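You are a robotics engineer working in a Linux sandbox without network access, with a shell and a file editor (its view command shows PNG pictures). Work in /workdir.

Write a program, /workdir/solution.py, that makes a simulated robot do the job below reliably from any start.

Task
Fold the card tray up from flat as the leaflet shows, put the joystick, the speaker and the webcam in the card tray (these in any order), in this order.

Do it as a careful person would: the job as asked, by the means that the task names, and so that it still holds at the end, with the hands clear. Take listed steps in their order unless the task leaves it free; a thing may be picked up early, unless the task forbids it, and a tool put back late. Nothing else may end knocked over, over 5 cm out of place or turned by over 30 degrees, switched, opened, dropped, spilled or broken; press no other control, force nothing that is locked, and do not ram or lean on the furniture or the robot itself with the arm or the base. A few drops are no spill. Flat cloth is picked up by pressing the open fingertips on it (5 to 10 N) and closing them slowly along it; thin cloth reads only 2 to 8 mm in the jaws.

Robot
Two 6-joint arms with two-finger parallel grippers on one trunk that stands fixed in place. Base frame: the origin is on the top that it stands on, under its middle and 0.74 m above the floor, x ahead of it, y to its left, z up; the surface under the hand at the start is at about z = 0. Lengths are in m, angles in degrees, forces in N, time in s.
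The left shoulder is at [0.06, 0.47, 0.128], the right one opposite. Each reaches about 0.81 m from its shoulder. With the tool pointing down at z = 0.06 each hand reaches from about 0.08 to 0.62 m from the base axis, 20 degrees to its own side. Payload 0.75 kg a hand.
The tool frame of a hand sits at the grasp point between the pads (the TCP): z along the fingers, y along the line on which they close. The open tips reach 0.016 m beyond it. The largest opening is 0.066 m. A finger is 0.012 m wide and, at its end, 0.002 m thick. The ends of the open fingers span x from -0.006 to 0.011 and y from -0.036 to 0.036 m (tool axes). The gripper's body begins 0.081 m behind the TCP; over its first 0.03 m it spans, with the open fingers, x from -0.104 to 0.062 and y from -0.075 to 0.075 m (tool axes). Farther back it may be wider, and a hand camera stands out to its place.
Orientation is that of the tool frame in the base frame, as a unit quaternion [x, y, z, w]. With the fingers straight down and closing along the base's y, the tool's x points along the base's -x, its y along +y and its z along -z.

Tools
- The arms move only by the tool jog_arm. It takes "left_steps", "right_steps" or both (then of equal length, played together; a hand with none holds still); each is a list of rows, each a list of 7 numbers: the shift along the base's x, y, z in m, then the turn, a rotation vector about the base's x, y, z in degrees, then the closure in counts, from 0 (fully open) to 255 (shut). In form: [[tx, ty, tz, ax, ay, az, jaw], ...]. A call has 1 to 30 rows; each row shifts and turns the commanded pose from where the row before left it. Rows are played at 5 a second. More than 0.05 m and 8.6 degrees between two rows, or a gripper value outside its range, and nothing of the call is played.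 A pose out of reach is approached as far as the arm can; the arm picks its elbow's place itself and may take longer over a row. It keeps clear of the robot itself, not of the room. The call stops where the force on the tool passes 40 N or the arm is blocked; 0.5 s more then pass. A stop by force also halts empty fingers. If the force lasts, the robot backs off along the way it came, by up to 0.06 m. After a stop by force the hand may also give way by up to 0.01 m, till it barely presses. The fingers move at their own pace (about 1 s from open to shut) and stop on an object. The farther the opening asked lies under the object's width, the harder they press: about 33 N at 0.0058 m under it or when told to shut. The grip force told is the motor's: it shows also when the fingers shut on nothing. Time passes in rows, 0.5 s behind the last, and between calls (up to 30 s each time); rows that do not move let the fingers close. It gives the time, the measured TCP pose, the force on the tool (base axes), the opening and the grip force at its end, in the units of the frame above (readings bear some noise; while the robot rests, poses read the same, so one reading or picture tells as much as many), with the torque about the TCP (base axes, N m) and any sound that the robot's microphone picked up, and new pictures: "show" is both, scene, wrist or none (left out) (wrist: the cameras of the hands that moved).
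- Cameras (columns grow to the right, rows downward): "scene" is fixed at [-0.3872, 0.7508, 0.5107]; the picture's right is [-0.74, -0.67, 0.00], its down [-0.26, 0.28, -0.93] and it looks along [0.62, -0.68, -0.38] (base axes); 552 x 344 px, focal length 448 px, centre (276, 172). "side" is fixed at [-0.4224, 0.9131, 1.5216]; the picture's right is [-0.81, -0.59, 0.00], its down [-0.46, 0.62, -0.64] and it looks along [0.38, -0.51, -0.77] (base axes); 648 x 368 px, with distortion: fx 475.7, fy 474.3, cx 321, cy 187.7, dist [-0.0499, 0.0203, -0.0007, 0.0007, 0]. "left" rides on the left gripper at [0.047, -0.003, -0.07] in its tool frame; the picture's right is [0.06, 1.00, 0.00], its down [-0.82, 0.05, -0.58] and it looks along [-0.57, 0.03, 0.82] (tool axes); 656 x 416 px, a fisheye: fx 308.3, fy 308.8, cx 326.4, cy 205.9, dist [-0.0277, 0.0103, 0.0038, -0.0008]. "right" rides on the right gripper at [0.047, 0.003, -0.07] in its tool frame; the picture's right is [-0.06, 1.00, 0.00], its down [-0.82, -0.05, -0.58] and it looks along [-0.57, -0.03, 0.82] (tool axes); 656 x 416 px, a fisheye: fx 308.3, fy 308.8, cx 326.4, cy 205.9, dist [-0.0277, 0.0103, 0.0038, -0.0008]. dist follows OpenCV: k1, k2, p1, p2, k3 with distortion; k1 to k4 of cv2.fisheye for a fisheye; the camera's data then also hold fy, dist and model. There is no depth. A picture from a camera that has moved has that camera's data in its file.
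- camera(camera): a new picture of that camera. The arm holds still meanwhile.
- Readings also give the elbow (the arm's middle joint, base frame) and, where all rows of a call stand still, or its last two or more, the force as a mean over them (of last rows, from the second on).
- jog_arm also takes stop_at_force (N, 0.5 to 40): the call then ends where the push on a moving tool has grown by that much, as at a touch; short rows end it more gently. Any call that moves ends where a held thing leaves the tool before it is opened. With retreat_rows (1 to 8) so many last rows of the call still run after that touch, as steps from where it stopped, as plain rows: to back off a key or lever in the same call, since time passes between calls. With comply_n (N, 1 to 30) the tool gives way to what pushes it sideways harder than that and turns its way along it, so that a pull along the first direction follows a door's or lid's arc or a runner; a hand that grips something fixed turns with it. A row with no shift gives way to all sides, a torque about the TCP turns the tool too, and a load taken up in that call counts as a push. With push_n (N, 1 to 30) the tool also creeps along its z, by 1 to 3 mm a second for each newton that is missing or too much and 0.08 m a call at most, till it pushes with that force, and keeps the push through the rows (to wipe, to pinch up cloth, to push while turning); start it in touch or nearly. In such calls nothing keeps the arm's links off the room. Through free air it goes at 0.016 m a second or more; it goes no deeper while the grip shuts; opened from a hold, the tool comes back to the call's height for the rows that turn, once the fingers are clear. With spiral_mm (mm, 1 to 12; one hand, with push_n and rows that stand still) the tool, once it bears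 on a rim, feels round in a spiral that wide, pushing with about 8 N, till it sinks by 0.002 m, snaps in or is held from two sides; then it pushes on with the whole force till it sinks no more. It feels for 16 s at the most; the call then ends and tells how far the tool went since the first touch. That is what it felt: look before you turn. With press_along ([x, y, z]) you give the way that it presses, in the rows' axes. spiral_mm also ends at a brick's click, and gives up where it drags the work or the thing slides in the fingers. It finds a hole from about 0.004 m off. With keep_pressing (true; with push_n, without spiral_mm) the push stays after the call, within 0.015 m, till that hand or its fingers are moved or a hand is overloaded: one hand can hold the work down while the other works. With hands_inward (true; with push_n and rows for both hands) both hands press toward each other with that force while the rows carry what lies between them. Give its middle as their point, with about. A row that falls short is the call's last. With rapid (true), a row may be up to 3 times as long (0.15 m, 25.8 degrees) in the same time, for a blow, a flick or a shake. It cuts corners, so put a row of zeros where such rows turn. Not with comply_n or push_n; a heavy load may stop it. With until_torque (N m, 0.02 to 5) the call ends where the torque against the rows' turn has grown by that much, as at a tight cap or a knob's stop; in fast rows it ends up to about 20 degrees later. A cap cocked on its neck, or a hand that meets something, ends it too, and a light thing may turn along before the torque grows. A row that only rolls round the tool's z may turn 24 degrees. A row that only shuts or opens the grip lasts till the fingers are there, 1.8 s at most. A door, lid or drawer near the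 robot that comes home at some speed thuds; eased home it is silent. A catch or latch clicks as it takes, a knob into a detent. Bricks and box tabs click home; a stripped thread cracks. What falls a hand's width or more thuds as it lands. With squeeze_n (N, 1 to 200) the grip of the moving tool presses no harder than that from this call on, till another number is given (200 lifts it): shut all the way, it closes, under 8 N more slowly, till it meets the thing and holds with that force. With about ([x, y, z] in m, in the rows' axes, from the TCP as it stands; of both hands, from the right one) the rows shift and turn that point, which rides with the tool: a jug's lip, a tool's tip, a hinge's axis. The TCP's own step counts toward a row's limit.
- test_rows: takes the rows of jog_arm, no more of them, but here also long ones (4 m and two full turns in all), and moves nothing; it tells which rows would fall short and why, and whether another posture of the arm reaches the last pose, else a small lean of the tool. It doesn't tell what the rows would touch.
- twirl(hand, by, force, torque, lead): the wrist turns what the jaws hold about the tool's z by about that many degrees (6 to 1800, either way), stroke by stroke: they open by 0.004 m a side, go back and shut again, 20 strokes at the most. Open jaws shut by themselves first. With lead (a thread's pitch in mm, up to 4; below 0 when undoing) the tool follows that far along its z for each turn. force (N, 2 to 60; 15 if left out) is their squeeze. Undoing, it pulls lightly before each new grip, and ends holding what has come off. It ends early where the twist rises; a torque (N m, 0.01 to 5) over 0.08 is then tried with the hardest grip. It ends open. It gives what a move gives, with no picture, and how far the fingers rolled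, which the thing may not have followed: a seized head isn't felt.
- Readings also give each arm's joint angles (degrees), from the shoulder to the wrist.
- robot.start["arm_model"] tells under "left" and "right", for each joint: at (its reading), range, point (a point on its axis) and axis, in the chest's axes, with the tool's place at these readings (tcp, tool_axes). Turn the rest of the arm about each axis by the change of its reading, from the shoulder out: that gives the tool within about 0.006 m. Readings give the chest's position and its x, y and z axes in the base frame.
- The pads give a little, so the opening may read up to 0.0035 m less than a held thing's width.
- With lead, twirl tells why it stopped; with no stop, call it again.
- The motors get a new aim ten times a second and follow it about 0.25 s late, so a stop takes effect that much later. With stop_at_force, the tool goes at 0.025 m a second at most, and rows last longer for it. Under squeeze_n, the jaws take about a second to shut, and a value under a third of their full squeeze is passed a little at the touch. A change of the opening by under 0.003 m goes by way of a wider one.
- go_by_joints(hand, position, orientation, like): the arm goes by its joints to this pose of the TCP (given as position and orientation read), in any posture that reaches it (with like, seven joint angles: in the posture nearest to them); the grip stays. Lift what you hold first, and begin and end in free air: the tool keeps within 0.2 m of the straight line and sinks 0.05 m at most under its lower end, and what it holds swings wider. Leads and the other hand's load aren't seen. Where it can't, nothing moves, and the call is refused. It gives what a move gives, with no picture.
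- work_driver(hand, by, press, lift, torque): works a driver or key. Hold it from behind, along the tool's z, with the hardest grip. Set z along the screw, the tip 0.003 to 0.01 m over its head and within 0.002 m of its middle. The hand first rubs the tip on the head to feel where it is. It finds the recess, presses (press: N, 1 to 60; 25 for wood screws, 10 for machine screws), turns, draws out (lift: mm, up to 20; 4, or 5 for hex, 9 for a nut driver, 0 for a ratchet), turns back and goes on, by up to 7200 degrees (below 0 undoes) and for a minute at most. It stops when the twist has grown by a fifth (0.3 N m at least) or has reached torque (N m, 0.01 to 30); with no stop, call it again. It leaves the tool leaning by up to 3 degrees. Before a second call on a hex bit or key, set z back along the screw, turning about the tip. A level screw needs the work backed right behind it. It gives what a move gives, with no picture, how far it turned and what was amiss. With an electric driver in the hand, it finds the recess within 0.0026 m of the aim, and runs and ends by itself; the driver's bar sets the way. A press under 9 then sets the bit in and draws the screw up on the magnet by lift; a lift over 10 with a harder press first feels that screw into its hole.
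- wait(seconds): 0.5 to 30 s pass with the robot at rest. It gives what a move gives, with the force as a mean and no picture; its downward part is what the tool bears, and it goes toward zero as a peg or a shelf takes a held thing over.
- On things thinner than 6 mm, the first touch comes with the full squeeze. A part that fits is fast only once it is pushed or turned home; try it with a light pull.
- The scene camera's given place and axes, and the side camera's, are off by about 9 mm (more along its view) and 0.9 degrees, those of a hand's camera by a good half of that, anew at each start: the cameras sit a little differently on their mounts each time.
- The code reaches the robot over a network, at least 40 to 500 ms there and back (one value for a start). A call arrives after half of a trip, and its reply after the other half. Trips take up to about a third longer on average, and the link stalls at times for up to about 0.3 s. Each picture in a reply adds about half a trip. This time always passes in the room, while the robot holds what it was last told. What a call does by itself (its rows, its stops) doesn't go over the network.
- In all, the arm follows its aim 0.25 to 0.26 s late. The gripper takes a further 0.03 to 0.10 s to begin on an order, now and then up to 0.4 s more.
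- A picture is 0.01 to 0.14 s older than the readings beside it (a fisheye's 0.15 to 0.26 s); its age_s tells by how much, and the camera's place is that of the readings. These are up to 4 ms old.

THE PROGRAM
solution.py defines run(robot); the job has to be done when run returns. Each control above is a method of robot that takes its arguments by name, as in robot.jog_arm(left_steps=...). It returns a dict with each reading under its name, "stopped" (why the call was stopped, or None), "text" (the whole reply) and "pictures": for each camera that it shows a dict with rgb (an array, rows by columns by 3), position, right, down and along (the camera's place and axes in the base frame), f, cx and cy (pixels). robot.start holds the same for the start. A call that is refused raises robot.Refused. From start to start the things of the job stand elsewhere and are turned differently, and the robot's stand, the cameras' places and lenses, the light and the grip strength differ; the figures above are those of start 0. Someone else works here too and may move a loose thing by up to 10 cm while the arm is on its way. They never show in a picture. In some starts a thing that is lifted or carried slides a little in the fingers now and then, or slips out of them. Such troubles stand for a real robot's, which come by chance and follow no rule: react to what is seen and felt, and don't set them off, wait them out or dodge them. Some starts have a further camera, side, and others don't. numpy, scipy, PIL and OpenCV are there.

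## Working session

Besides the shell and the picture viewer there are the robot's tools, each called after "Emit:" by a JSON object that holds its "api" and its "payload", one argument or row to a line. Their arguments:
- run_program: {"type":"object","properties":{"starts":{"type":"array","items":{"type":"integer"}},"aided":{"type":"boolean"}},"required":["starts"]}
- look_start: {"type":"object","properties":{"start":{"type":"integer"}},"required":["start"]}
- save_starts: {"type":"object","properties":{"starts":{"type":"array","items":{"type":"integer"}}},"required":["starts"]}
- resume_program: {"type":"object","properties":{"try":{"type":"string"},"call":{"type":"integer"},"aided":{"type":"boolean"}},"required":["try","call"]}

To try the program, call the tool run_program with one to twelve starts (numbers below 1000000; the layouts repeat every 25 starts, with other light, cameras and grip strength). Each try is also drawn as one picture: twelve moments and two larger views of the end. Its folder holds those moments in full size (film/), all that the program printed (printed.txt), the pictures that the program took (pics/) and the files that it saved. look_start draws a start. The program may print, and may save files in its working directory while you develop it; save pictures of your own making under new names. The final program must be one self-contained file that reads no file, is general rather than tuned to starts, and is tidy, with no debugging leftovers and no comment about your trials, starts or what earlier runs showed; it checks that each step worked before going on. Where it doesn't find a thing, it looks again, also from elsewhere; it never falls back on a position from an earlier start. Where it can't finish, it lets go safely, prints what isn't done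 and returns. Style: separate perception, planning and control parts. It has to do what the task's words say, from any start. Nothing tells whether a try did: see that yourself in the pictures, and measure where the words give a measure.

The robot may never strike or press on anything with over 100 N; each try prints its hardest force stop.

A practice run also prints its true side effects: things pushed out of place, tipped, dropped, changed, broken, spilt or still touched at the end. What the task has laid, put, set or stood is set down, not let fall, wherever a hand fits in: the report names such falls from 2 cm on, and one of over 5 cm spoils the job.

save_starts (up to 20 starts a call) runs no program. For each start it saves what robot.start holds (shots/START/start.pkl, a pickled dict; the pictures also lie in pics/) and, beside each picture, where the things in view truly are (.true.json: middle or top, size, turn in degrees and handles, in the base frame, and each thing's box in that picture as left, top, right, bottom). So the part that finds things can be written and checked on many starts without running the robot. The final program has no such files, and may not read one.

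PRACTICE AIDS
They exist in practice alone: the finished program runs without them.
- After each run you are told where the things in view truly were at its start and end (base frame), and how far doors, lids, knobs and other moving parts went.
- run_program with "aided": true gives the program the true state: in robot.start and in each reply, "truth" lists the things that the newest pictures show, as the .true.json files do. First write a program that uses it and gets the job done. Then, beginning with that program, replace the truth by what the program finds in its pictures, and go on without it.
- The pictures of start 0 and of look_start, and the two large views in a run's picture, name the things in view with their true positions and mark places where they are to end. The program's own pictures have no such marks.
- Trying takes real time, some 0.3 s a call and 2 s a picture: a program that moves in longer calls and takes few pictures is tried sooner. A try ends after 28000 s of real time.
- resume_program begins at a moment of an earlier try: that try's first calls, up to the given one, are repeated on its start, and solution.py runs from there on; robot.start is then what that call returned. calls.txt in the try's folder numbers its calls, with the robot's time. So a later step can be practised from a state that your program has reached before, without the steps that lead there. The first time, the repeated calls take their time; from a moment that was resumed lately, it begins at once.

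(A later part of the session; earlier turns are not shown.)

```bash
cd /workdir && cat src/a_base.py src/b_card.py src/b2_arm.py src/c_picture.py
```

```text
import copy
import re
from dataclasses import dataclass, field, replace

import cv2
import numpy as np
from scipy.optimize import least_squares
from scipy.spatial.transform import Rotation

MM = 0.001
HANDS = ('left', 'right')
SIGN = {'left': 1, 'right': -1}
X, Y, Z = np.eye(3)


class Failure(Exception):
    """A step of the job could not be done."""


# ---------------------------------------------------------------------------
# Geometry
# ---------------------------------------------------------------------------

def unit(v):
    v = np.asarray(v, float)
    return v / np.linalg.norm(v)


def rotvec_matrix(v):
    return cv2.Rodrigues(np.asarray(v, float))[0]


def matrix_rotvec(R):
    return Rotation.from_matrix(R).as_rotvec()


def turn(axis, degrees):
    return rotvec_matrix(np.asarray(axis, float) * np.radians(degrees))


def pose(R=None, p=(0, 0, 0)):
    T = np.eye(4)
    T[:3, :3] = np.eye(3) if R is None else R
    T[:3, 3] = p
    return T


def inverse(T):
    return pose(T[:3, :3].T, -T[:3, :3].T @ T[:3, 3])


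def apply(T, points):
    return np.asarray(points, float) @ T[:3, :3].T + T[:3, 3]


def twist(x):
    """Pose from a shift and a rotation vector."""
    return pose(rotvec_matrix(x[3:]), x[:3])


def untwist(T):
    return np.r_[T[:3, 3], matrix_rotvec(T[:3, :3])]


def planar(x, y, yaw):
    return pose(rotvec_matrix(Z * yaw), (x, y, 0))


def hinge(point, axis, degrees):
    R = turn(axis, degrees)
    return pose(R, point - R @ point)


def tool_axes(along, closing):
    """Orientation of a tool whose fingers point along one way and close along another."""
    z = unit(along)
    y = unit(closing - z * np.dot(closing, z))
    return np.column_stack([np.cross(y, z), y, z])


# ---------------------------------------------------------------------------
# The card blank. Its frame: origin on the table under the middle of the floor,
# x from the front wall to the back wall, y from the right end to the left end.
# ---------------------------------------------------------------------------

THICKNESS = 1.5 * MM
HALF_WIDTH = 66.0 * MM      # creases of the long walls
HALF_LENGTH = 95.8 * MM     # creases of the end walls
EAR_CREASE = 93.4 * MM
WALL_HEIGHT = 47.2 * MM
FLAP_EDGE = 193.4 * MM

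CREASES = ('front', 'back', 'left front', 'left back', 'right front', 'right back',
           'left outer', 'left top', 'left inner', 'right outer', 'right top', 'right inner')
CREASE = {name: i for i, name in enumerate(CREASES)}


class Panel:
    """A stiff part of the blank: its outline when flat (mm) and the crease it turns about."""

    def __init__(self, name, outline, parent=None, point=(0, 0), axis=X):
        self.name, self.parent, self.axis = name, parent, np.asarray(axis, float)
        self.point = np.array([point[0] * MM, point[1] * MM, THICKNESS / 2])
        corners = np.array(outline, float) * MM
        if cv2.contourArea(np.float32(outline), True) < 0:
            corners = corners[::-1]
        rim, marks, normals = [], [], []
        for a, b in zip(corners, np.roll(corners, -1, axis=0)):
            length = np.linalg.norm(b - a)
            n = max(1, round(length / (5 * MM)))
            rim += [a + (b - a) * k / n for k in range(n)]
            if length > 10 * MM:
                marks += [a + (b - a) * (k + 0.5) / n for k in range(n)]
                normals += [np.array([b[1] - a[1], a[0] - b[0]]) / length] * n
        self.corners, self.rim, self.marks = (np.c_[v, np.full(len(v), THICKNESS / 2)] for v in (corners, rim, marks))
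        self.normals = np.c_[normals, np.zeros(len(normals))]


def blank_panels():
    def strip(sy, near, far, near_half, far_half):
        return [(-near_half, sy * near), (near_half, sy * near), (far_half, sy * far), (-far_half, sy * far)]

    panels = [Panel('floor', strip(1, -95.8, 95.8, 66, 66))]
    ear = [(68.7, 93.4), (111.7, 93.4), (109.3, 130), (96, 155), (72, 155), (68.7, 151.5)]
    for wall, sx in (('front', -1), ('back', 1)):
        outline = [(sx * 66, -93.4), (sx * 113.2, -93.4), (sx * 113.2, 93.4), (sx * 66, 93.4)]
        panels.append(Panel(wall, outline, 'floor', (sx * 66, 0), -sx * Y))
        for end, sy in SIGN.items():
            outline = [(sx * x, sy * y) for x, y in ear]
            panels.append(Panel(f'{end} {wall}', outline, wall, (0, sy * 93.4), sy * X))
    for end, sy in SIGN.items():
        parent = 'floor'
        for part, near, far, halves in (('outer', 95.8, 142.7, (66.7, 66.7)),
                                        ('top', 142.7, 147.4, (64, 63.8)),
                                        ('inner', 147.4, 193.4, (63.8, 61))):
            name = f'{end} {part}'
            panels.append(Panel(name, strip(sy, near, far, *halves), parent, (0, sy * near), sy * X))
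            parent = name
    return panels


PANELS = blank_panels()
CARRIED = {panel.name: [index] for index, panel in enumerate(PANELS)}
for _panel in PANELS[:0:-1]:
    CARRIED[_panel.parent] += CARRIED[_panel.name]


def panel_poses(angles):
    """Where each panel is, in the card's frame, with the creases bent by these angles."""
    poses = {'floor': np.eye(4)}
    for panel in PANELS[1:]:
        poses[panel.name] = poses[panel.parent] @ hinge(panel.point, panel.axis, angles[CREASE[panel.name]])
    return poses


# ---------------------------------------------------------------------------
# The arms: waist, shoulder, elbow, forearm roll, wrist pitch, wrist roll
# ---------------------------------------------------------------------------

UPPER_ARM = np.array([0.06, 0, 0.3])
FOREARM = 0.3
WRIST_TO_TCP = 0.2
JOINT_RANGE = np.radians([[-175, -104, 2, -175, -105, -175], [175, 70, 178, 175, 126, 175]])
FULL_OPENING = 0.066
TIP = np.array([3.5 * MM, 0, 15.6 * MM])    # middle of the end of the shut fingers, in the tool frame
TIP_HALF_WIDTH = 5 * MM


def forward(shoulder, q):
    """Tool pose and Jacobian at these joint angles."""
    waist = rotvec_matrix(Z * q[0])
    upper = waist @ rotvec_matrix(Y * q[1])
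    fore = upper @ rotvec_matrix(Y * (q[2] - np.pi / 2))
    rolled = fore @ rotvec_matrix(X * q[3])
    pitched = rolled @ rotvec_matrix(Y * q[4])
    flange = pitched @ rotvec_matrix(X * q[5])
    elbow = shoulder + upper @ UPPER_ARM
    wrist = elbow + fore[:, 0] * FOREARM
    tcp = wrist + flange[:, 0] * WRIST_TO_TCP
    axes = np.array([Z, waist[:, 1], waist[:, 1], fore[:, 0], rolled[:, 1], flange[:, 0]])
    levers = tcp - np.array([shoulder, shoulder, elbow, wrist, wrist, wrist])
    R = np.column_stack([-flange[:, 2], flange[:, 1], flange[:, 0]])
    return pose(R, tcp), np.hstack([np.cross(axes, levers), axes]).T


def pose_error(goal, T):
    return np.r_[goal[:3, 3] - T[:3, 3], matrix_rotvec(goal[:3, :3] @ T[:3, :3].T)]


def moved(T, way):
    """A pose shifted and turned along the base's axes."""
    return pose(rotvec_matrix(way[3:]) @ T[:3, :3], T[:3, 3] + way[:3])


def solve_joints(shoulder, goal, q):
    """The joint angles near q that put the tool at the goal."""
    for _ in range(40):
        T, J = forward(shoulder, q)
        error = pose_error(goal, T)
        if np.abs(error).max() < 1e-5:
            return q
        step = np.linalg.solve(J.T @ J + 1e-6 * np.eye(6), J.T @ error)
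        q = q + step * min(1, 0.4 / np.abs(step).max())
    raise Failure('a pose is out of reach')


def fingertip(side=0, opening=0.0):
    """The end of one finger's inner face (side +1 or -1 along the tool's y), in the tool frame."""
    return TIP + Y * side * opening / 2


def tool_at(point, R, tip=TIP):
    """The tool pose that puts a point of the tool at a place."""
    return pose(R, np.asarray(point, float) - R @ tip)


# ---------------------------------------------------------------------------
# Perception: pictures
# ---------------------------------------------------------------------------

class Picture:
    """A picture with its lens. Camera axes: x to the right, y down, z along the view."""

    def __init__(self, data):
        self.rgb = cv2.GaussianBlur(np.asarray(data['rgb'], np.float32), (0, 0), 0.7)
        self.height, self.width = self.rgb.shape[:2]
        self.focal = np.array([data['f'], data.get('fy', data['f'])], float)
        self.centre = np.array([data['cx'], data['cy']], float)
        self.dist = np.array(data.get('dist', np.zeros(5)), float)
        self.fisheye = data.get('model') == 'fisheye'
        u, _, vt = np.linalg.svd(np.column_stack([data['right'], data['down'], data['along']]))
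        self.told_pose = pose(u @ vt, data['position'])
        red, green, blue = np.moveaxis(self.rgb, -1, 0)
        self.brightness = self.rgb.max(axis=-1)
        self.yellowness = 1 - (2 * blue + 8) / (red + green + 8)
        self.yellowness[green < 0.55 * red] = 0

    def project(self, points):
        x, y, z = np.moveaxis(np.asarray(points, float), -1, 0)
        k = self.dist
        if self.fisheye:
            r = np.hypot(x, y) + 1e-12
            t = np.minimum(np.arctan2(r, z), 1.7)
            t2 = t * t
            scale = t * (1 + t2 * (k[0] + t2 * (k[1] + t2 * (k[2] + t2 * k[3])))) / r
            x, y = x * scale, y * scale
        else:
            x, y = x / np.maximum(z, 1e-3), y / np.maximum(z, 1e-3)
            r2 = np.minimum(x * x + y * y, 2.0)
            scale = 1 + r2 * (k[0] + r2 * (k[1] + r2 * k[4]))
            x, y = (x * scale + 2 * k[2] * x * y + k[3] * (r2 + 2 * x * x),
                    y * scale + k[2] * (r2 + 2 * y * y) + 2 * k[3] * x * y)
        return np.stack([x, y], axis=-1) * self.focal + self.centre

    def rays(self, pixels):
        """Unit directions through pixels of a fisheye."""
        xy = (np.asarray(pixels, float) - self.centre) / self.focal
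        bent = np.linalg.norm(xy, axis=-1, keepdims=True) + 1e-12
        t, k = bent, self.dist
        for _ in range(8):
            t2 = t * t
            t = bent / (1 + t2 * (k[0] + t2 * (k[1] + t2 * (k[2] + t2 * k[3]))))
        return np.concatenate([xy / bent * np.sin(t), np.cos(t)], axis=-1)

    def shows(self, pixels, margin=3):
        u, v = np.moveaxis(pixels, -1, 0)
        inside = (u > margin) & (v > margin) & (u < self.width - 1 - margin) & (v < self.height - 1 - margin)
        if self.fisheye:
            inside &= np.linalg.norm(pixels - self.centre, axis=-1) < 0.49 * self.width - margin
        return inside

    @staticmethod
    def sample(image, pixels):
        pixels = np.float32(pixels)
        grid = pixels if pixels.ndim == 3 else pixels[:, None]
        values = cv2.remap(image, grid[..., 0], grid[..., 1], cv2.INTER_LINEAR, borderMode=cv2.BORDER_REPLICATE)
        return values if pixels.ndim == 3 else values[:, 0]
```

```bash
cd /workdir && cat src/d_fit.py src/e_rig.py
```

```text
# ---------------------------------------------------------------------------
# Perception: the card
# ---------------------------------------------------------------------------

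YELLOW = 0.48


@dataclass
class Card:
    """Where the card lies and how far its creases are bent (degrees)."""
    place: np.ndarray
    angles: np.ndarray = field(default_factory=lambda: np.zeros(len(CREASES)))

    @property
    def frame(self):
        return planar(*self.place)

    def angle(self, crease):
        return self.angles[CREASE[crease]]

    def bent(self, angles):
        card = Card(self.place.copy(), self.angles.copy())
        for crease, angle in angles.items():
            card.angles[CREASE[crease]] = angle
        return card


def card_points(card):
    """The corners of all the card's panels in the base frame."""
    poses = panel_poses(card.angles)
    return np.vstack([apply(card.frame @ poses[panel.name], panel.corners) for panel in PANELS])


@dataclass
class View:
    """A picture with the pose of its camera and the joint readings of the arm that carries it."""
    picture: Picture
    camera: np.ndarray
    hand: str
    joints: np.ndarray
    opening: float


@dataclass
class Edges:
    """Points on the card's outline as one camera should see them."""
    panels: np.ndarray
    points: np.ndarray
    outward: np.ndarray
    pixels: np.ndarray
    normals: np.ndarray

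    def __getitem__(self, which):
        return Edges(*(values[which] for values in vars(self).values()))

    def __len__(self):
        return len(self.panels)


def image_normals(picture, points, along, outward):
    """Pixels of points on an edge (camera frame) and the edge's outward normals in the picture."""
    pixels = picture.project(points)
    tangents = picture.project(points + along * 1e-4) - pixels
    normals = np.c_[tangents[:, 1], -tangents[:, 0]] / (np.linalg.norm(tangents, axis=1, keepdims=True) + 1e-12)
    away = picture.project(points + outward * 1e-4) - pixels
    return pixels, normals * np.sign((normals * away).sum(axis=1))[:, None]


def outline(picture, camera, card):
    """The edges of the card that stand against something other than card."""
    to_camera = inverse(camera)
    poses = {name: card.frame @ T for name, T in panel_poses(card.angles).items()}
    covered = np.zeros((picture.height, picture.width), np.uint8)
    parts = []
    for index, panel in enumerate(PANELS):
        T = poses[panel.name]
        face = Z * THICKNESS / 2 * np.sign(apply(inverse(T), camera[:3, 3])[2] - THICKNESS / 2)
        cv2.fillPoly(covered, [np.int32(picture.project(apply(to_camera @ T, panel.rim + face)) * 8)], 1, shift=3)
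        points, outward = apply(T, panel.marks + face), panel.normals @ T[:3, :3].T
        seen = image_normals(picture, apply(to_camera, points), np.cross(T[:3, 2], outward) @ camera[:3, :3],
                             outward @ camera[:3, :3])
        parts.append((np.full(len(points), index), points, outward, *seen))
    edges = Edges(*map(np.concatenate, zip(*parts)))
    clear = picture.shows(edges.pixels)
    for gap in (2.5, 6):
        clear &= picture.sample(np.float32(covered), edges.pixels + edges.normals * gap) < 0.3
    return edges[clear]


def profiles(edges_pixels, normals, reach):
    steps = np.arange(-reach - 3, reach + 3.01, 0.5)
    return steps, edges_pixels[:, None] + normals[:, None] * steps[None, :, None]


def nearest_step(steps, values, candidates):
    """Per profile: whether it has a candidate, and the exact place of the falling step nearest to its middle."""
    inner = np.arange(6, len(steps) - 7)
    rows = np.arange(len(values))
    best = np.where(candidates, np.abs(steps[inner]), np.inf).argmin(axis=1)
    found, at = candidates[rows, best], inner[best]
    window = values[rows[:, None], at[:, None] + np.arange(-5, 7)]
    share = np.clip((window - window[:, -1:]) / (window[:, :1] - window[:, -1:] + 1e-6), 0, 1)
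    return found, steps[at - 5] - 0.25 + 0.5 * share.sum(axis=1)


def find_outline(picture, edges, reach):
    """How far along its normal each edge point lies from where yellow ends in the picture."""
    steps, lines = profiles(edges.pixels, edges.normals, reach)
    yellow, light = picture.sample(picture.yellowness, lines), picture.sample(picture.brightness, lines)
    shown = picture.shows(lines, 1)
    i = np.arange(6, len(steps) - 7)
    ends = ((yellow[:, i] >= YELLOW) & (yellow[:, i + 1] < YELLOW)
            & (yellow[:, i - 5] > YELLOW + 0.05) & (yellow[:, i + 6] < YELLOW - 0.05)
            & (light[:, i + 6] > 0.65 * light[:, i - 5]) & (light[:, i - 5] > 45)
            & shown[:, i - 5] & shown[:, i + 6])
    return nearest_step(steps, yellow, ends)


def search_card(view, card, span, turns):
    """The place within span of the present one where the card's outline best fits the yellow in a view."""
    picture = view.picture
    evidence = np.where(picture.yellowness > YELLOW, 1, -1) * (picture.brightness > 70)
    evidence = cv2.GaussianBlur(np.float32(evidence), (0, 0), 3)
    whole = copy.copy(picture)
    whole.shows = lambda pixels: np.ones(len(pixels), bool)
    edges = outline(whole, view.camera, card)[::3]
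    probes = apply(inverse(card.frame), np.vstack([edges.points - edges.outward * 12 * MM,
                                                   edges.points + edges.outward * 12 * MM]))
    weights = np.repeat([1.0, -1.0], len(edges))
    ticks = np.arange(-span, span + 1e-6, 8 * MM)
    shifts = np.array([(x, y, 0) for x in ticks for y in ticks])
    best = (-np.inf, card.place)
    for yaw in card.place[2] + np.radians(np.arange(-turns, turns + 1, 5)):
        points = apply(planar(*card.place[:2], yaw), probes) + shifts[:, None]
        pixels = picture.project(apply(inverse(view.camera), points))
        scores = (picture.sample(evidence, pixels) * picture.shows(pixels)) @ weights
        k = scores.argmax()
        if scores[k] > best[0]:
            best = (scores[k], np.r_[card.place[:2] + shifts[k, :2], yaw])
    return Card(best[1], card.angles.copy())


@dataclass
class Fit:
    card: Card
    cameras: list
    matches: list
    spread: np.ndarray
    expected: int

    @property
    def matched(self):
        return sum(len(edges) for edges in self.matches)


def edge_jacobian(picture, camera, card, edges):
    """How edge points move along their normals with the card's place and angles, and with the camera's pose."""
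    local = apply(inverse(camera), edges.points)
    slope = np.stack([((picture.project(local + axis * 1e-5) - edges.pixels) * edges.normals).sum(axis=1) / 1e-5
                      for axis in (X, Y, Z)], axis=1)
    pull = slope @ camera[:3, :3].T
    by_card = np.zeros((len(edges), 3 + len(CREASES)))
    by_card[:, :2] = pull[:, :2]
    by_card[:, 2] = np.cross(edges.points - card.frame[:3, 3], pull)[:, 2]
    poses = panel_poses(card.angles)
    for panel in PANELS[1:]:
        T = card.frame @ poses[panel.name]
        moment = np.cross(edges.points - apply(T, panel.point), pull) @ (T[:3, :3] @ panel.axis)
        by_card[:, 3 + CREASE[panel.name]] = np.radians(moment) * np.isin(edges.panels, CARRIED[panel.name])
    return by_card, -np.hstack([slope, np.cross(local, slope)])


def fit_card(views, prior, card_spread, camera_spread, reaches=(16, 10, 6, 4, 3)):
    """Fits the card's place and angles, and a small correction of each camera, to the edges in some views."""
    size = len(card_spread)
    stiffness = np.diag(np.concatenate([card_spread] + [camera_spread] * len(views)) ** -2.0)
    x = np.zeros(len(stiffness))
    for reach in reaches:
        card = Card(prior.place + x[:3], prior.angles + x[3:size])
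        rows, gaps, matches, expected = [], [], [], 0
        for k, view in enumerate(views):
            own = slice(size + 6 * k, size + 6 * k + 6)
            camera = view.camera @ twist(x[own])
            edges = outline(view.picture, camera, card)
            expected += len(edges)
            found, gap = find_outline(view.picture, edges, reach) if len(edges) else (np.zeros(0, bool), np.zeros(0))
            edges, gap = edges[found], gap[found]
            J = np.zeros((len(edges), len(x)))
            J[:, :size], J[:, own] = edge_jacobian(view.picture, camera, card, edges)
            edges.pixels = edges.pixels + edges.normals * gap[:, None]
            edges.points = apply(inverse(card.frame), edges.points)
            rows.append(J), gaps.append(gap), matches.append(edges)
        J, gap = np.vstack(rows), np.concatenate(gaps)
        step = np.zeros(len(x))
        for scale in np.geomspace(reach, max(0.6, reach / 6), 6):
            weights = 1 / (1 + ((gap - J @ step) / scale) ** 2) / max(1.0, reach / 6) ** 2
            information = J.T @ (J * weights[:, None]) + stiffness
            step = np.linalg.solve(information, J.T @ (weights * gap) - stiffness @ x)
        x = x + step
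    good = np.split(np.abs(gap - J @ step) < 1.2, np.cumsum([len(edges) for edges in matches])[:-1])
    return Fit(Card(prior.place + x[:3], prior.angles + x[3:size]),
               [view.camera @ twist(d) for view, d in zip(views, x[size:].reshape(-1, 6))],
               [edges[keep] for edges, keep in zip(matches, good)],
               np.sqrt(np.diag(np.linalg.inv(information))[:size]), expected)


# ---------------------------------------------------------------------------
# Perception: where the fingers and the hand cameras truly are
# ---------------------------------------------------------------------------

MOUNT_SPREAD = np.array([4 * MM] * 3 + [np.radians(0.6)] * 3)
OFFSET_SPREAD = np.radians([1, 0.7, 0.7, 2.5, 2, 2.5])


def finger_outline(opening):
    """Points on the edges of the fingers' inner faces, with the edges' directions and normals (tool frame)."""
    stretches = [((-0.5, 15.6), (7.3, 15.6), 8), ((-7.8, -25), (-2.0, 13), 10), ((9.1, 14), (10.6, 10.5), 3)]
    points, along = [], []
    for side in (-1, 1):
        for a, b, count in stretches:
            a, b = (np.array([x * MM, side * opening / 2, z * MM]) for x, z in (a, b))
            points += list(np.linspace(a, b, count))
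            along += [unit(b - a)] * count
    return np.array(points), np.array(along), np.cross(along, Y)


def find_fingers(views, mount):
    """Where the edges of the open fingers lie in the pictures of a hand's camera."""
    picture = views[0].picture
    light = np.max([view.picture.brightness / np.percentile(view.picture.brightness, 75) for view in views], axis=0)
    points, along, outward = finger_outline(views[0].opening)
    x = np.zeros(6)
    for reach in (40, 25, 12, 6, 3):
        M = inverse(mount @ twist(x))
        pixels, normals = image_normals(picture, apply(M, points), along @ M[:3, :3].T, outward @ M[:3, :3].T)
        steps, lines = profiles(pixels, normals, reach)
        dark = -picture.sample(np.float32(light), lines)
        i = np.arange(6, len(steps) - 7)
        found, gap = nearest_step(steps, dark, (dark[:, i] >= -0.6) & (dark[:, i + 1] < -0.6))
        seen = points[found], (pixels + normals * gap[:, None])[found], normals[found]

        def misfit(d):
            return np.r_[edge_gaps(picture, mount @ twist(d), *seen), d / MOUNT_SPREAD]

        x = least_squares(misfit, x, loss='soft_l1', f_scale=max(1, reach / 6), x_scale=MOUNT_SPREAD).x
    return seen, mount @ twist(x)


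def edge_gaps(picture, camera, points, pixels, normals):
    return ((picture.project(apply(inverse(camera), points)) - pixels) * normals).sum(axis=1)


def calibrate(arms, sightings, place):
    """Joint offsets and camera mounts from views of the flat card, and the card's place."""
    fingers = {hand: find_fingers([view for view, _ in sightings if view.hand == hand], arm.told_mount)
               for hand, arm in arms.items()}
    spread = np.r_[OFFSET_SPREAD, MOUNT_SPREAD]
    spread = np.r_[spread, spread, 0.05, 0.05, 0.2]

    def unpack(x):
        own = {hand: x[12 * k:12 * k + 12] for k, hand in enumerate(HANDS)}
        return {hand: (v[:6], arms[hand].told_mount @ twist(v[6:])) for hand, v in own.items()}, place + x[24:]

    def misfit(x):
        models, card_place = unpack(x)
        gaps = [x / spread]
        for view, edges in sightings:
            offsets, mount = models[view.hand]
            camera = forward(arms[view.hand].shoulder, view.joints + offsets)[0] @ mount
            gaps.append(edge_gaps(view.picture, inverse(planar(*card_place)) @ camera,
                                  edges.points, edges.pixels, edges.normals) / 2)
        for hand, (seen, _) in fingers.items():
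            picture = next(view.picture for view, _ in sightings if view.hand == hand)
            gaps.append(edge_gaps(picture, models[hand][1], *seen) / 0.5)
        return np.concatenate(gaps)

    result = least_squares(misfit, np.zeros(27), x_scale=spread, method='lm')
    result = least_squares(misfit, result.x, x_scale=spread, loss='soft_l1', max_nfev=8)
    return (*unpack(result.x), np.median(np.abs(result.fun[27:])) * 2)


# ---------------------------------------------------------------------------
# Control: moving soft arms to true poses
# ---------------------------------------------------------------------------

# How far each joint lags behind its command (radians): a fixed part, and a part per metre of the hand's lever.
JOINT_FRICTION = np.radians([[0.32, 0.03, 0.44, 0.15, 0.09, 0.35], [0, 1.43, 0, 0, 0, 0]])
JOINT_SAG = np.radians([[0, 0.3, 0, 0, 0, 0], [0, 2.9, 2.0, 0, 5.5, 0]])
JOINT_STIFFNESS = np.array([115, 290, 250, 30, 50, 15.0])            # N m per radian
ROW_TIME = 0.2


@dataclass
class Step:
    """A stretch of a hand's way. What is left out stays as it was, save the push."""
    pose: np.ndarray = None
    opening: float = None
    push: np.ndarray = None
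    speed: float = 0.18
    rows: int = 1


class Arm:
    def __init__(self, hand, start):
        self.hand = hand
        self.shoulder = np.array(start['arm_model'][hand]['point'][1]) + start['chest position']
        self.offsets = np.zeros(6)
        self.read(start)
        self.told_mount = inverse(self.read_pose) @ Picture(start['pictures'][hand]).told_pose
        self.mount = self.told_mount
        self.command = self.read_pose
        self.aim = self.tool
        self.opening = FULL_OPENING
        self.push = np.zeros(3)
        self.heading = np.zeros(6)
        self.trim = np.zeros(6)

    def read(self, reply):
        hand = self.hand
        self.read_pose = pose(Rotation.from_quat(reply[f'{hand}_orientation']).as_matrix(), reply[f'{hand}_position'])
        q = np.radians(reply[f'{hand}_joint angles'])[[0, 1, 3, 4, 5, 6]]
        q[[0, 3, 5]] *= -SIGN[hand]
        try:
            self.joints = solve_joints(self.shoulder, self.read_pose, q)
        except Failure:
            self.joints = q
        self.width = reply[f'{hand}_grip_width']
        self.grip = reply[f'{hand}_grasp_force']
        self.wrench = np.r_[reply[f'{hand}_ft_force'], reply[f'{hand}_ft_torque']]

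    @property
    def tool(self):
        return forward(self.shoulder, self.joints + self.offsets)[0]

    def lag(self, q, wrench, heading):
        """How far the joints stay behind their command by sag, by a load on the world and by friction."""
        T, J = forward(self.shoulder, q)
        levers = J[2] + np.cross(J[3:].T, -0.12 * T[:3, 2])[:, 2]
        sag = JOINT_SAG[0] + JOINT_SAG[1] * levers
        friction = JOINT_FRICTION[0] + JOINT_FRICTION[1] * np.abs(levers)
        return sag + J.T @ wrench / JOINT_STIFFNESS + friction * heading

    def felt_command(self):
        """The commanded pose as the motors' effort tells it."""
        return forward(self.shoulder, self.joints + self.lag(self.joints, -self.wrench, 0))[0]

    def learn_trim(self):
        """In free air, notes what the joints lag beyond what was foreseen."""
        lag = solve_joints(self.shoulder, self.command, self.joints) - self.joints
        self.trim = lag - self.lag(self.joints, np.zeros(6), self.heading)

    def commands_for(self, steps):
        """Poses and closures that lead through the steps, each ahead of its aim by sag, friction and load."""
        commands = []
        q = solve_joints(self.shoulder, self.aim, self.joints + self.offsets)
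        for step in steps:
            start, goal = self.aim, self.aim if step.pose is None else step.pose
            push = np.zeros(3) if step.push is None else step.push
            self.opening = self.opening if step.opening is None else step.opening
            way = pose_error(goal, start)
            pace = min(1.0, step.speed / 0.12)
            count = max(step.rows, int(np.ceil(np.linalg.norm(way[:3]) / (step.speed * ROW_TIME) - 1e-6)),
                        int(np.ceil(np.degrees(np.linalg.norm(way[3:])) / (2 + 4.5 * pace) - 1e-6)))
            for share in np.arange(1, count + 1) / count:
                aim = moved(start, way * share)
                q, before = solve_joints(self.shoulder, aim, q), q
                self.heading = np.clip(self.heading + (q - before) / np.radians(0.03), -1, 1)
                force = self.push + (push - self.push) * share
                lead = self.lag(q, np.r_[force, np.cross(aim[:3, :3] @ TIP, force)], self.heading) + self.trim
                commands.append((forward(self.shoulder, q - self.offsets + lead)[0], self.closure))
            self.aim, self.push = goal, push
        return commands

    def row_to(self, command, closure):
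        """The row toward a commanded pose, as far as one row may go."""
        way = pose_error(command, self.command)
        way /= max(1, np.linalg.norm(way[:3]) / 0.049, np.degrees(np.linalg.norm(way[3:])) / 8.5)
        self.command = moved(self.command, way)
        return np.r_[way[:3], np.degrees(way[3:])].tolist() + [closure]

    @property
    def closure(self):
        return int(round(255 * (1 - self.opening / FULL_OPENING)))


class Rig:
    """The robot, moved by true tool poses."""

    def __init__(self, robot):
        self.robot = robot
        self.arms = {hand: Arm(hand, robot.start) for hand in HANDS}
        self.reply = robot.start
        self.slipped = False

    def take(self, reply):
        self.reply = reply
        for arm in self.arms.values():
            arm.read(reply)
        return reply

    def anchor(self, hand, goal):
        """Goes by the joints, which leaves the commanded pose known."""
        arm = self.arms[hand]
        before = arm.joints
        self.take(self.robot.go_by_joints(hand=hand, position=goal[:3, 3].tolist(),
                                          orientation=Rotation.from_matrix(goal[:3, :3]).as_quat().tolist()))
        arm.command, arm.aim, arm.heading = goal, arm.tool, np.sign(arm.joints - before)
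        arm.push, arm.trim = np.zeros(3), np.zeros(6)

    def move(self, ways, squeeze=None, rest=0, show=False):
        """Plays each hand's steps, together. Notes in self.slipped whether a held thing left a hand."""
        self.slipped = False
        try:
            commands = {hand: self.arms[hand].commands_for(steps) for hand, steps in ways.items()}
            count = max(map(len, commands.values())) + rest
            for own in commands.values():
                own += own[-1:] * (count - len(own))
            played = 0
            while played < count:
                played += self.play({hand: own[played:played + 30] for hand, own in commands.items()},
                                    squeeze, show and played + 30 >= count)
        except Failure:
            for hand in ways:
                self.arms[hand].aim, self.arms[hand].push = self.arms[hand].tool, np.zeros(3)
            raise

    def play(self, commands, squeeze, show):
        """One call of rows. Returns how many of them were played."""
        before = {hand: self.arms[hand].command for hand in commands}
        call = {f'{hand}_steps': [self.arms[hand].row_to(*command) for command in own]
                for hand, own in commands.items()}
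        call.update({'squeeze_n': squeeze} if squeeze else {}, **({'show': 'wrist'} if show else {}))
        try:
            reply = self.take(self.robot.jog_arm(**call))
        except self.robot.Refused as refusal:
            for hand, command in before.items():
                self.arms[hand].command = command
            raise Failure(f'a move was refused: {refusal}')
        stop = reply['stopped'] or ('a pose is out of reach' if 'out of reach' in reply['text'] else None)
        if not stop:
            return 30
        for hand in commands:
            self.arms[hand].command = self.arms[hand].felt_command()
        if 'left the tool' not in stop:
            raise Failure(stop)
        self.slipped = True
        return int(re.search(r'row (\d+)', stop).group(1))

    def settle(self, hands, tolerance=0.8 * MM, tries=3):
        """Corrects free hands until they stand at their aims."""
        for _ in range(tries):
            ways = {}
            for hand in hands:
                arm = self.arms[hand]
                arm.learn_trim()
                error = pose_error(arm.aim, arm.tool)
                if np.linalg.norm(error[:3]) > tolerance or np.linalg.norm(error[3:]) > tolerance / 0.1:
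                    ways[hand] = [Step(arm.aim)]
                    arm.aim = arm.tool
            if not ways:
                return
            self.move(ways, rest=1)

    def view(self, hand, fresh=False):
        """The picture that came with the last move, or a new one."""
        if fresh or hand not in self.reply.get('pictures', {}):
            self.take(self.robot.camera(camera=hand))
        arm = self.arms[hand]
        return View(Picture(self.reply['pictures'][hand]), arm.tool @ arm.mount, hand, arm.joints, arm.width)
```

```bash
cd /workdir && cat src/f_plan.py src/f_survey.py dev/h.py dev/r.py dev/k.py
```

```text
# ---------------------------------------------------------------------------
# Planning: the hands' ways. Plain numbers in this part are mm, degrees and N.
# ---------------------------------------------------------------------------

OTHER = {'left': 'right', 'right': 'left'}
WALL_SIGN = {'front': -1, 'back': 1}
INNER, MIDDLE, OUTER = -1, 0, 1     # the finger nearer to the tray's middle, the line between, the farther one
SAFE_HEIGHT = 115
OPEN = 66


def hand_axes(hand, tilt=0.0, lean=0.0, yaw=0.0):
    """Fingers down and closing along x; tilted to point away from the arm, leant about y, turned about z."""
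    s = SIGN[hand]
    return turn(Z, s * yaw) @ turn(X, -s * tilt) @ turn(Y, lean) @ tool_axes(-Z, s * X)


def direction(degrees):
    return np.array([np.cos(np.radians(degrees)), np.sin(np.radians(degrees))])


def rest_pose(hand):
    return pose(hand_axes(hand), (0.16, SIGN[hand] * 0.24, 0.2))


def survey_poses(hand, centre):
    """Poses from which a hand's camera sees the flat card in many ways."""
    stations = [((0, 0.17, 0.11), 28, 0, 30), ((-0.02, 0.15, 0.09), 0, 20, -25),
                ((0.02, 0.13, 0.08), 32, -14, -20), ((0, 0.15, 0.12), 0, -12, 20)]
    return [pose(hand_axes(hand, *angles), (centre[0] + x, centre[1] + SIGN[hand] * y, z))
            for (x, y, z), *angles in stations]


def overview_pose(hand, card):
    """A pose over a hand's own end of the card, from which its camera sees all of the card."""
    return card.frame @ pose(hand_axes(hand), np.array([0, SIGN[hand] * 165, 165]) * MM)


def rise(tool):
    """Straight up, till the fingertips are above every part of the card."""
    return Step(moved(tool, np.r_[0, 0, max(0, SAFE_HEIGHT * MM - apply(tool, TIP)[2]), 0, 0, 0]), speed=0.12)


def press_pose(hand, card, x=0, y=40, tilt=25, height=0):
    """Both fingertips on the tray's floor, y toward the hand's own end."""
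    point = np.array([x, SIGN[hand] * y, 1.5 + height]) * MM
    return card.frame @ tool_at(point, hand_axes(hand, tilt), TIP + X * TIP_HALF_WIDTH)


def press_down(hand, card, opening=50, force=23, **where):
    return [Step(press_pose(hand, card, height=SAFE_HEIGHT, **where), opening * MM),
            Step(press_pose(hand, card, height=10, **where), speed=0.12),
            Step(press_pose(hand, card, **where), speed=0.04), Step(push=-Z * force, rows=2)]


class Section:
    """An upright plane across a crease, along which a hand closes: u runs outward from the crease, z up."""

    def __init__(self, card, origin, outward, axes, tilted=False):
        self.origin = apply(card.frame, np.r_[origin, 0] * MM)
        self.outward = card.frame[:3, :3] @ outward
        self.axes = card.frame[:3, :3] @ axes
        self.side = np.sign(self.axes[:, 1] @ self.outward)
        self.corner = X * TIP_HALF_WIDTH * tilted

    def step(self, finger, point, roll=0, opening=0, **how):
        """A fingertip to a point (u, z), with the hand rolled toward the tray's middle."""
        place = self.origin + (self.outward * point[0] + Z * point[1]) * MM
        R = turn(np.cross(self.outward, Z), roll) @ self.axes
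        return Step(tool_at(place, R, fingertip(finger * self.side, opening * MM) + self.corner), opening * MM, **how)

    def tip(self, arm, finger):
        offset = apply(arm.tool, fingertip(finger * self.side, arm.width) + self.corner) - self.origin
        return np.array([offset @ self.outward, offset[2]]) / MM


def wall_section(card, wall, hand, y, tilt):
    sx = WALL_SIGN[wall]
    return Section(card, (sx * 66, SIGN[hand] * y), X * sx, hand_axes(hand, tilt), True)


def end_section(card, end, y=95.8):
    return Section(card, (0, SIGN[end] * y), Y * SIGN[end], tool_axes(-Z, Y))


class Pinch:
    """Raises a flat panel: one fingertip stands just inside its crease, the other lifts its edge by friction."""
    BITE = 9    # how much narrower than the panel the fingers are told to close

    def __init__(self, section, length, inset, roll=0.0):
        self.section, self.length, self.inset, self.roll = section, length, inset, roll

    def span(self, roll):
        """The opening at which the outer finger still meets the edge."""
        angle = roll + np.degrees(np.arcsin(self.inset / self.length * np.sin(np.radians(roll))))
        return np.linalg.norm(direction(angle) * self.length + (self.inset, 0))

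    def over(self, height, **how):
        return self.section.step(INNER, (-self.inset, height), self.roll, OPEN, **how)

    def land(self, force):
        return [self.over(1.5, speed=0.03), Step(push=-Z * force, rows=2)]

    def hold(self, roll, force, rows=1):
        step = self.section.step(INNER, (-self.inset, 1.5), roll, self.span(roll), push=-Z * force, rows=rows)
        return replace(step, opening=step.opening - self.BITE * MM)

    def lift(self, roll, force):
        return [self.hold(r, force) for r in np.linspace(self.roll, roll, int(np.ceil((roll - self.roll) / 2.5)) + 1)[1:]]

    def let_go(self, roll, width):
        opening = min(OPEN, width / MM + 8)
        return [self.section.step(INNER, (-self.inset, z), r, opening, **how)
                for z, r, how in ((2.5, roll, {'rows': 2}), (5, roll, {'rows': 2}), (60, roll * 0.4, {'speed': 0.08}))]


def wall_pinches(card, wall, attempt=0):
    """The upright hand that starts a long wall, and the tilted one that takes it over, with their pinches."""
    first = 'left' if wall == 'back' else 'right'
    roll = (-1.5, -2.3, -0.8)[attempt % 3]
    return {first: Pinch(wall_section(card, wall, first, 82, 3), 47.2, 16.3, roll),
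            OTHER[first]: Pinch(wall_section(card, wall, OTHER[first], 75, 32), 47.2, 14)}


def flap_pinch(card, end, attempt=0):
    return Pinch(end_section(card, end, 142.7), 50.7, 12.8, (-1.5, -2.3, -0.8)[attempt % 3])


class WallPush:
    """The left hand's outer finger gets under a raised long wall and folds it over; the right holds the floor."""
    OPENING = 45

    def __init__(self, card, wall):
        self.section = wall_section(card, wall, 'left', 40, 32)
        self.holder = dict(x=-WALL_SIGN[wall] * 14, tilt=42)
        self.start = card.angle(wall)

    @staticmethod
    def contact(angle):
        face = direction(angle - 90) * 0.75 + (0, 0.75)
        if angle > 90:
            return face + direction(angle) * 34
        return np.maximum(face + direction(angle) * np.interp(angle, (50, 80), (44.2, 47.2)) - (0, 13), (-99, 3))

    def outside(self, height=3, **how):
        return self.section.step(OUTER, (self.contact(self.start)[0] + 8, height), 0, self.OPENING, **how)

    def at(self, angle):
        return self.section.step(OUTER, self.contact(angle), 0, self.OPENING, speed=0.05)

    def over(self, angle):
        return [self.outside(speed=0.08)] + [self.at(a) for a in np.linspace(self.start, angle, 17)]

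    def back(self, angle):
        return [self.at(a) for a in np.arange(angle - 8, 75, -8)] + [self.section.step(OUTER, (14, 70), 0, self.OPENING)]

    def reached(self, arm):
        u, z = self.section.tip(arm, OUTER)
        return np.degrees(np.arctan2(z - 0.75, u))


class EarPush:
    """A fingertip sweeps an ear inward, low on its outer face, and far enough for it to stay across the end."""
    OVERFOLD = 147

    def __init__(self, card, end, wall):
        self.card, self.end, self.sx = card, end, WALL_SIGN[wall]
        self.start = card.angle(f'{end} {wall}') - 11

    def at(self, angle, height=12, **how):
        mirror = np.array([self.sx, SIGN[self.end]])
        radius, clearance = np.interp(angle, (-20, 0, 60), (34, 42, 48)), np.interp(angle, (90, 150), (1, 2.5))
        point = ((66, 93.4) + direction(90 + angle) * radius + direction(angle) * clearance) * mirror
        opening = np.interp(angle, (40, 85), (30, 4)) * MM
        R = turn(Y, -self.sx * np.interp(angle, (85, 135), (0, 12))) @ hand_axes(self.end, 38)
        tip = fingertip(np.sign(R[0, 1] * self.sx), opening) - X * TIP_HALF_WIDTH
        return Step(self.card.frame @ tool_at(np.r_[point, height] * MM, R, tip), opening, **how)

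    def over(self):
        return ([self.at(self.start, 65), self.at(self.start, speed=0.08)]
                + [self.at(a, speed=0.05) for a in np.linspace(self.start, self.OVERFOLD, 19)[1:]])

    def back(self):
        return [self.at(a, speed=0.06) for a in np.arange(self.OVERFOLD - 10, 65, -10)] + [self.at(70, 65)]


class Flap:
    """An end flap of outer wall, top and inner wall, and the ways of the hand on its side that fold it."""
    OUTER_WALL, TOP, INNER_WALL = 46.9, 4.7, 46.0
    RAMP = -28      # the roll at which the back of a finger slopes under an edge

    def __init__(self, card, end):
        self.section = end_section(card, end)
        self.outer, self.top, self.inner = (card.angle(f'{end} {part}') for part in ('outer', 'top', 'inner'))
        self.fold = self.top + self.inner

    @property
    def edge(self):
        return (direction(self.outer) * self.OUTER_WALL + direction(self.outer + self.top) * self.TOP
                + direction(self.outer + self.fold) * self.INNER_WALL)

    def outside(self, height, **how):
        return self.section.step(INNER, (self.edge[0] + 10, height), self.RAMP, **how)

    def carry(self):
        """The shut fingers push under the raised edge and carry it up till the outer wall stands."""
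        reach, start = np.linalg.norm(self.edge), np.degrees(np.arctan2(self.edge[1], self.edge[0]))
        points = []
        for angle in np.arange(0, 81 - start, 5):
            u, z = direction(start + angle) * (reach - np.interp(angle, (0, 10, 30, 60), (7, 8, 4, 1)))
            points.append((u + 3, max(2, z - np.interp(angle, (0, 10, 50, 80), (10, 8, 14, 16)))))
        way = [self.section.step(INNER, point, self.RAMP, speed=0.04) for point in points + [(8, 80), (-10, 80)]]
        return [self.outside(40), self.outside(max(2, self.edge[1] - 10), speed=0.06)] + way

    def leave(self):
        return [self.section.step(INNER, point, self.RAMP, speed=0.08) for point in ((40, 85), (70, 105))]

    def around(self, outer, pointing, back=0, opening=0, **how):
        """The jaws around the inner wall and the top, with their tips at the top's crease."""
        point = direction(outer) * (self.OUTER_WALL - 2) + (0, 0.75) + direction(pointing) * back
        return self.section.step(MIDDLE, point, pointing - 90, opening, **how)

    def straddle(self, back, **how):
        return self.around(self.outer, self.outer + self.fold, back, 40, **how)

    def crease(self):
        """The shut jaws bend the top's crease alone, which is stiffer than its neighbour till it has been bent."""
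        return [self.around(self.outer - 5, 90, speed=0.03), self.around(35, 115, speed=0.03)]

    def release(self):
        return [self.around(42, 100, speed=0.05), Step(opening=40 * MM, rows=4), self.around(42, 95, 62, 40, speed=0.08)]

    def on_inner_wall(self, outer, fold):
        return direction(outer) * 47.7 + direction(outer + fold) * 34 + direction(outer + fold - 90) * 2

    def before_tuck(self, height=0, **how):
        point = self.on_inner_wall(self.outer, self.fold) + direction(self.outer + self.fold - 90) * 10
        return self.section.step(INNER, point + (0, height), -20, **how)

    def backed(self, point, roll, gap, force=0):
        """The inner finger on the inner wall, the outer one a gap outside the outer wall."""
        opening = (gap - point[0]) / np.cos(np.radians(roll))
        return self.section.step(INNER, point, roll, opening, push=-Z * force, speed=0.04)

    def tuck(self):
        """Stands the outer wall up by the inner wall, and rolls that down over the ears."""
        way = [self.section.step(INNER, self.on_inner_wall(a, self.fold + 10), -20, speed=0.04)
               for a in np.linspace(self.outer, 75, 4)]
        return [self.before_tuck()] + way + [
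            self.backed(self.on_inner_wall(82, self.fold + 15), -18, 24),
            self.backed(self.on_inner_wall(88, max(80, self.fold + 15)), -14, 22),
            self.backed((-30, 46), -10, 20, 3), self.backed((-28, 36), -8, 10, 4), self.backed((-25, 26), -5, 3, 4)]

    def lower(self):
        return [self.backed((-18, 13), 0, 2, 2)]

    def clamp(self):
        return [replace(self.section.step(INNER, (-5.5, 10), 0, 6, rows=4), opening=0.0)]

    def unclamp(self):
        return [self.section.step(INNER, (-24, 10), 0, 40, rows=4)]


# ---------------------------------------------------------------------------
# Planning: where the card has to lie for each stage
# ---------------------------------------------------------------------------

HAND_BODY = np.array([(x, side * y, z) for side in (-1, 1) for x, y, z in (
    (22, 77, -78), (-22, 77, -78), (-108, 27, -92), (-108, 27, -135), (62, 35, -80))]) * MM
TRUNK_RADIUS_LOW, TRUNK_RADIUS_HIGH = 0.082, 0.045     # what fingertips and the rest of a hand keep from the trunk
WRIST_REACH = (0.10, 0.602)                            # least from the waist's axis, most from the shoulder
LEAFLET_SLOPE = np.tan(np.radians(56))
ROOM_NEEDED, ROOM_WANTED = 5 * MM, 16 * MM


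def wall_extremes(card, wall):
    steps = [('left', WallPush(card, wall).outside())]
    for hand, pinch in wall_pinches(card, wall).items():
        steps += [(hand, pinch.over(0))]
    return steps


def ear_extremes(card, end):
    pushes = [EarPush(card, end, wall) for wall in WALL_SIGN]
    return [(end, push.at(angle)) for push in pushes for angle in (push.start, 20, 60)]


def flap_extremes(card, end):
    flap = Flap(card, end)
    return [(end, step) for step in (flap_pinch(card, end).hold(28, 0), flap.outside(2), flap.around(35, 115))]


class Room:
    """What is in the way of the card and the hands: the trunk, the leaflet, and whatever lies to the right."""

    def __init__(self, shoulders, leaflet, card):
        self.shoulders, self.leaflet = shoulders, leaflet
        self.right_bound = card_points(card)[:, 1].min()

    def margins(self, places, card, steps):
        """For each place of the card, the least room left to it and to hands at these steps."""
        local = inverse(card.frame)
        rotations = np.array([planar(*place)[:3] for place in places])

        def spread(points):
            return np.einsum('nij,kj->nki', rotations, np.c_[apply(local, points), np.ones(len(points))])

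        def before_leaflet(points):
            return (points[..., 2] / LEAFLET_SLOPE - apply(inverse(self.leaflet), points)[..., 0]).min(axis=1)

        sheet = spread(card_points(card))
        margins = [before_leaflet(sheet), sheet[..., 1].min(axis=1) - self.right_bound + ROOM_NEEDED]
        for hand, step in steps:
            tips = spread(apply(step.pose, [fingertip(side, step.opening + 4 * MM) for side in (-1, 1)]))
            body = spread(apply(step.pose, HAND_BODY))
            wrist = spread(apply(step.pose, [-Z * WRIST_TO_TCP]))[:, 0] - self.shoulders[hand]
            margins += [before_leaflet(tips), before_leaflet(body), tips[..., 1].min(axis=1) - self.right_bound,
                        np.linalg.norm(tips[..., :2], axis=-1).min(axis=1) - TRUNK_RADIUS_LOW,
                        np.linalg.norm(body[..., :2], axis=-1).min(axis=1) - TRUNK_RADIUS_HIGH,
                        np.linalg.norm(wrist[:, :2], axis=1) - WRIST_REACH[0],
                        WRIST_REACH[1] - np.linalg.norm(wrist, axis=1)]
        return np.min(margins, axis=0)

    def better_place(self, card, steps):
        """The nearest place with ample room for these steps, or None where the card may stay."""
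        places = np.array([(x, y, yaw) for x in np.arange(0.11, 0.235, 0.005) for y in np.arange(0, 0.185, 0.01)
                           for yaw in np.radians(np.arange(-14, 15, 2))])
        now, *margins = self.margins(np.vstack([card.place, places]), card, steps)
        way = np.linalg.norm((places - card.place) * (1, 1, 0.15), axis=1)
        best = np.argmax(np.minimum(margins, ROOM_WANTED) - 0.02 * way)
        return places[best] if now < min(ROOM_NEEDED, margins[best] - 4 * MM) else None

# ---------------------------------------------------------------------------
# Planning
# ---------------------------------------------------------------------------

def hand_axes(hand, tilt=0.0, lean=0.0, yaw=0.0):
    """Fingers down and closing along x; tilted to point away from the arm, leant about y, turned about z."""
    s = SIGN[hand]
    return turn(Z, s * yaw) @ turn(X, -s * tilt) @ turn(Y, lean) @ tool_axes(-Z, s * X)


def rest_pose(hand):
    return pose(hand_axes(hand), (0.16, SIGN[hand] * 0.24, 0.2))


def survey_poses(hand, centre):
    """Poses from which a hand's camera sees the flat card in many ways."""
    stations = [((0, 0.17, 0.11), 28, 0, 30), ((-0.02, 0.15, 0.09), 0, 20, -25),
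                ((0.02, 0.13, 0.08), 32, -14, -20), ((0, 0.15, 0.12), 0, -12, 20)]
    return [pose(hand_axes(hand, *angles), (centre[0] + x, centre[1] + SIGN[hand] * y, z))
            for (x, y, z), *angles in stations]


def survey(rig):
    for hand, arm in rig.arms.items():
        arm.aim = arm.tool
    rig.move({hand: [Step(rest_pose(hand))] for hand in HANDS})
    for hand in HANDS:
        rig.anchor(hand, rest_pose(hand))
    rig.move({hand: [Step(pose(hand_axes(hand), (0.16, SIGN[hand] * 0.19, 0.18)))] for hand in HANDS}, rest=3, show=True)
    views = [rig.view(hand) for hand in HANDS]
    card = search_card(views[0], Card(np.array([0.18, 0.03, 0.0])), 0.16, 45)
    for poses in zip(*(survey_poses(hand, card.place) for hand in HANDS)):
        rig.move({hand: [Step(T)] for hand, T in zip(HANDS, poses)}, rest=3, show=True)
        views += [rig.view(hand) for hand in HANDS]
    sightings = []
    for view in views:
        fit = fit_card([view], card, np.full(15, 1e-6), np.r_[[0.02] * 3, [0.08] * 3], (45, 30, 16, 8, 4, 3))
        print(view.hand, fit.matched, fit.expected)
        if fit.matched > 50:
            sightings.append((view, fit.matches[0]))
    models, place, misfit = calibrate(rig.arms, sightings, card.place)
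    for hand, arm in rig.arms.items():
        arm.offsets, arm.mount = models[hand]
        arm.aim = arm.tool
        print(hand, np.degrees(arm.offsets), untwist(inverse(arm.told_mount) @ arm.mount) * 1e3)
    print(place * [1e3, 1e3, 57.3], misfit)
    return Card(place)


import os,pickle,builtins,time,traceback
np.set_printoptions(precision=1,suppress=True,linewidth=200)
import re
START=int(re.findall(r'start(\d+)',os.getcwd()+' start0')[0])
def print(*a):
    with open('log.txt','a') as f: builtins.print(*a,file=f)
TRUTH={}; FRESH=set(); NPIC=[0]
SHORT={c:''.join(w[0] for w in c.split()) for c in CREASES}
def _note(rep):
    t=rep.get('truth')
    if t:
        if isinstance(t,dict): t=t.get('things',t)
        FRESH.clear()
        for x in t: TRUTH[x['name']]=x; FRESH.add(x['name'])
def tname(c):
    return 'card tray '+(c+' wall' if c in('front','back') or c.endswith(('outer','inner')) else c.replace('top','wall top') if c.endswith('top') else c+' ear')
def tangle(c): return TRUTH.get(tname(c),{}).get('now',0.0)
def tstate():
    c=TRUTH.get('card tray')
    if not c: return ''
    return '(%.0f %.0f %.0f y%.0f t%.0f) '%(*(np.array(c['centre'])*1e3),c['yaw']+90,c['tilt'])+' '.join('%s%s%.0f'%(SHORT[k],'=' if tname(k) in FRESH else '~',tangle(k)) for k in CREASES if abs(tangle(k))>1.6)
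_take=Rig.take
LAST=[{'text':''}]
def take(s,rep):
    for l in rep.get('text','').split('\n'):
        if any(w in l.lower() for w in('sound','click','thud','heard')) or l.startswith('stopped'): print('  >>',l[:90])
    LAST[0]=rep; _note(rep); return _take(s,rep)
Rig.take=take
_view=Rig.view
def view(s,hand,fresh=False):
    v=_view(s,hand,fresh); NPIC[0]+=1
    pickle.dump(dict(pic=s.reply['pictures'][hand],camera=v.camera,hand=hand,joints=v.joints,opening=v.opening,truth=copy.deepcopy(TRUTH),fresh=set(FRESH),time=s.reply['time'],mount=s.arms[hand].mount,offsets=s.arms[hand].offsets),open('v%03d.pkl'%NPIC[0],'wb'))
    return v
Rig.view=view
def say(rig,tag,*hands):
    o='%.0f %s'%(rig.reply['time'],tag)
    for h in hands:
        a=rig.arms[h]; e=pose_error(a.tool,a.aim); o+=' %s e%s F%s w%.0f g%.0f'%(h[0],(e[:3]*1e3).round().astype(int),a.wrench[:3].round().astype(int),a.width*1e3,a.grip)
    extra=[x for x in rig.reply['text'].split('\n') if not x.startswith(('stopped','left_','right_','time','chest','truth','left joints','right joints','stops so')) and 'picture' not in x]
    print(o.replace('[ ','[').replace('  ',' '),tstate(),*[x[:160] for x in extra])
def guarded(f):
    def run(robot):
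        _note(robot.start)
        try: f(robot)
        except Exception: print(' '.join(l.strip().split(', ',1)[1] for l in traceback.format_exc().split('\n') if 'File' in l),traceback.format_exc().split('\n')[-2][:120],[l[:200] for l in LAST[0]['text'].split('\n') if 'reach' in l],tstate())
    return run
def resumed(robot,run,place):
    import glob,types
    st=pickle.load(open('/workdir/shots/%d/start.pkl'%int(run.split('start')[-1]),'rb'))
    rig=Rig(types.SimpleNamespace(start=st)); rig.robot=robot; rig.take(robot.start)
    for f in sorted(glob.glob('/workdir/runs/%s/v*.pkl'%run))[10:]:
        d=pickle.load(open(f,'rb')); a=rig.arms[d['hand']]; a.offsets=d['offsets']; a.mount=d['mount']
    for a in rig.arms.values(): a.command=a.read_pose; a.aim=a.tool; a.opening=min(a.width,0.066)
    rig.move({h:[Step(pose(a.aim[:3,:3],a.aim[:3,3]+Z*0.03))] for h,a in rig.arms.items()})
    for h,a in rig.arms.items(): rig.anchor(h,a.read_pose)
    return rig,Card(np.array(place))
def look(rig,hand,card,quiet=True):
    v=rig.view(hand); sp=np.r_[0.02,0.02,0.1,np.full(12,1e-3)]
    card=card.bent({c:tangle(c) for c in CREASES})
    f=fit_card([v],card,sp,np.r_[[.001]*3,[.005]*3],(25,16,8,4,3))
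    if not quiet: print('look',f.card.place*[1e3,1e3,57.3],f.matched,f.expected)
    return f.card
class Site:
    def __init__(s,card,origin,out,R,tilt=0):
        F=card.frame; s.o=apply(F,np.r_[origin,0]); s.u=F[:3,:3]@out; s.R=F[:3,:3]@R; s.side=np.sign(s.R[:,1]@s.u); s.c=X*TIP_HALF_WIDTH*np.sign(tilt)
    def at(s,finger,u,z,roll,w):
        return tool_at(s.o+s.u*u*MM+Z*z*MM,turn(np.cross(s.u,Z),roll)@s.R,fingertip(finger*s.side,w*MM)+s.c)
    def tip(s,arm,finger):
        p=apply(arm.tool,fingertip(finger*s.side,arm.width)+s.c)-s.o
        return np.array([p@s.u,p[2]])*1e3
    def roll(s,arm): return np.degrees(np.arcsin(arm.tool[:3,1]@Z*s.side))
def hold(rig,g,card,x,y,tilt=28,w=0.05,force=22):
    H=lambda z: tool_at(apply(card.frame,[x,y,THICKNESS+z]),card.frame[:3,:3]@hand_axes(g,tilt),TIP+X*TIP_HALF_WIDTH)
    rig.move({g:[Step(H(0.07),w),Step(H(0.01)),Step(H(0.0),speed=0.04),Step(push=-Z*force,rows=2)]},squeeze=200); say(rig,'hold',g)
def unhold(rig,g):
    a=rig.arms[g]; rig.move({g:[Step(rows=2),Step(pose(a.aim[:3,:3],a.aim[:3,3]+Z*0.08))]})
```

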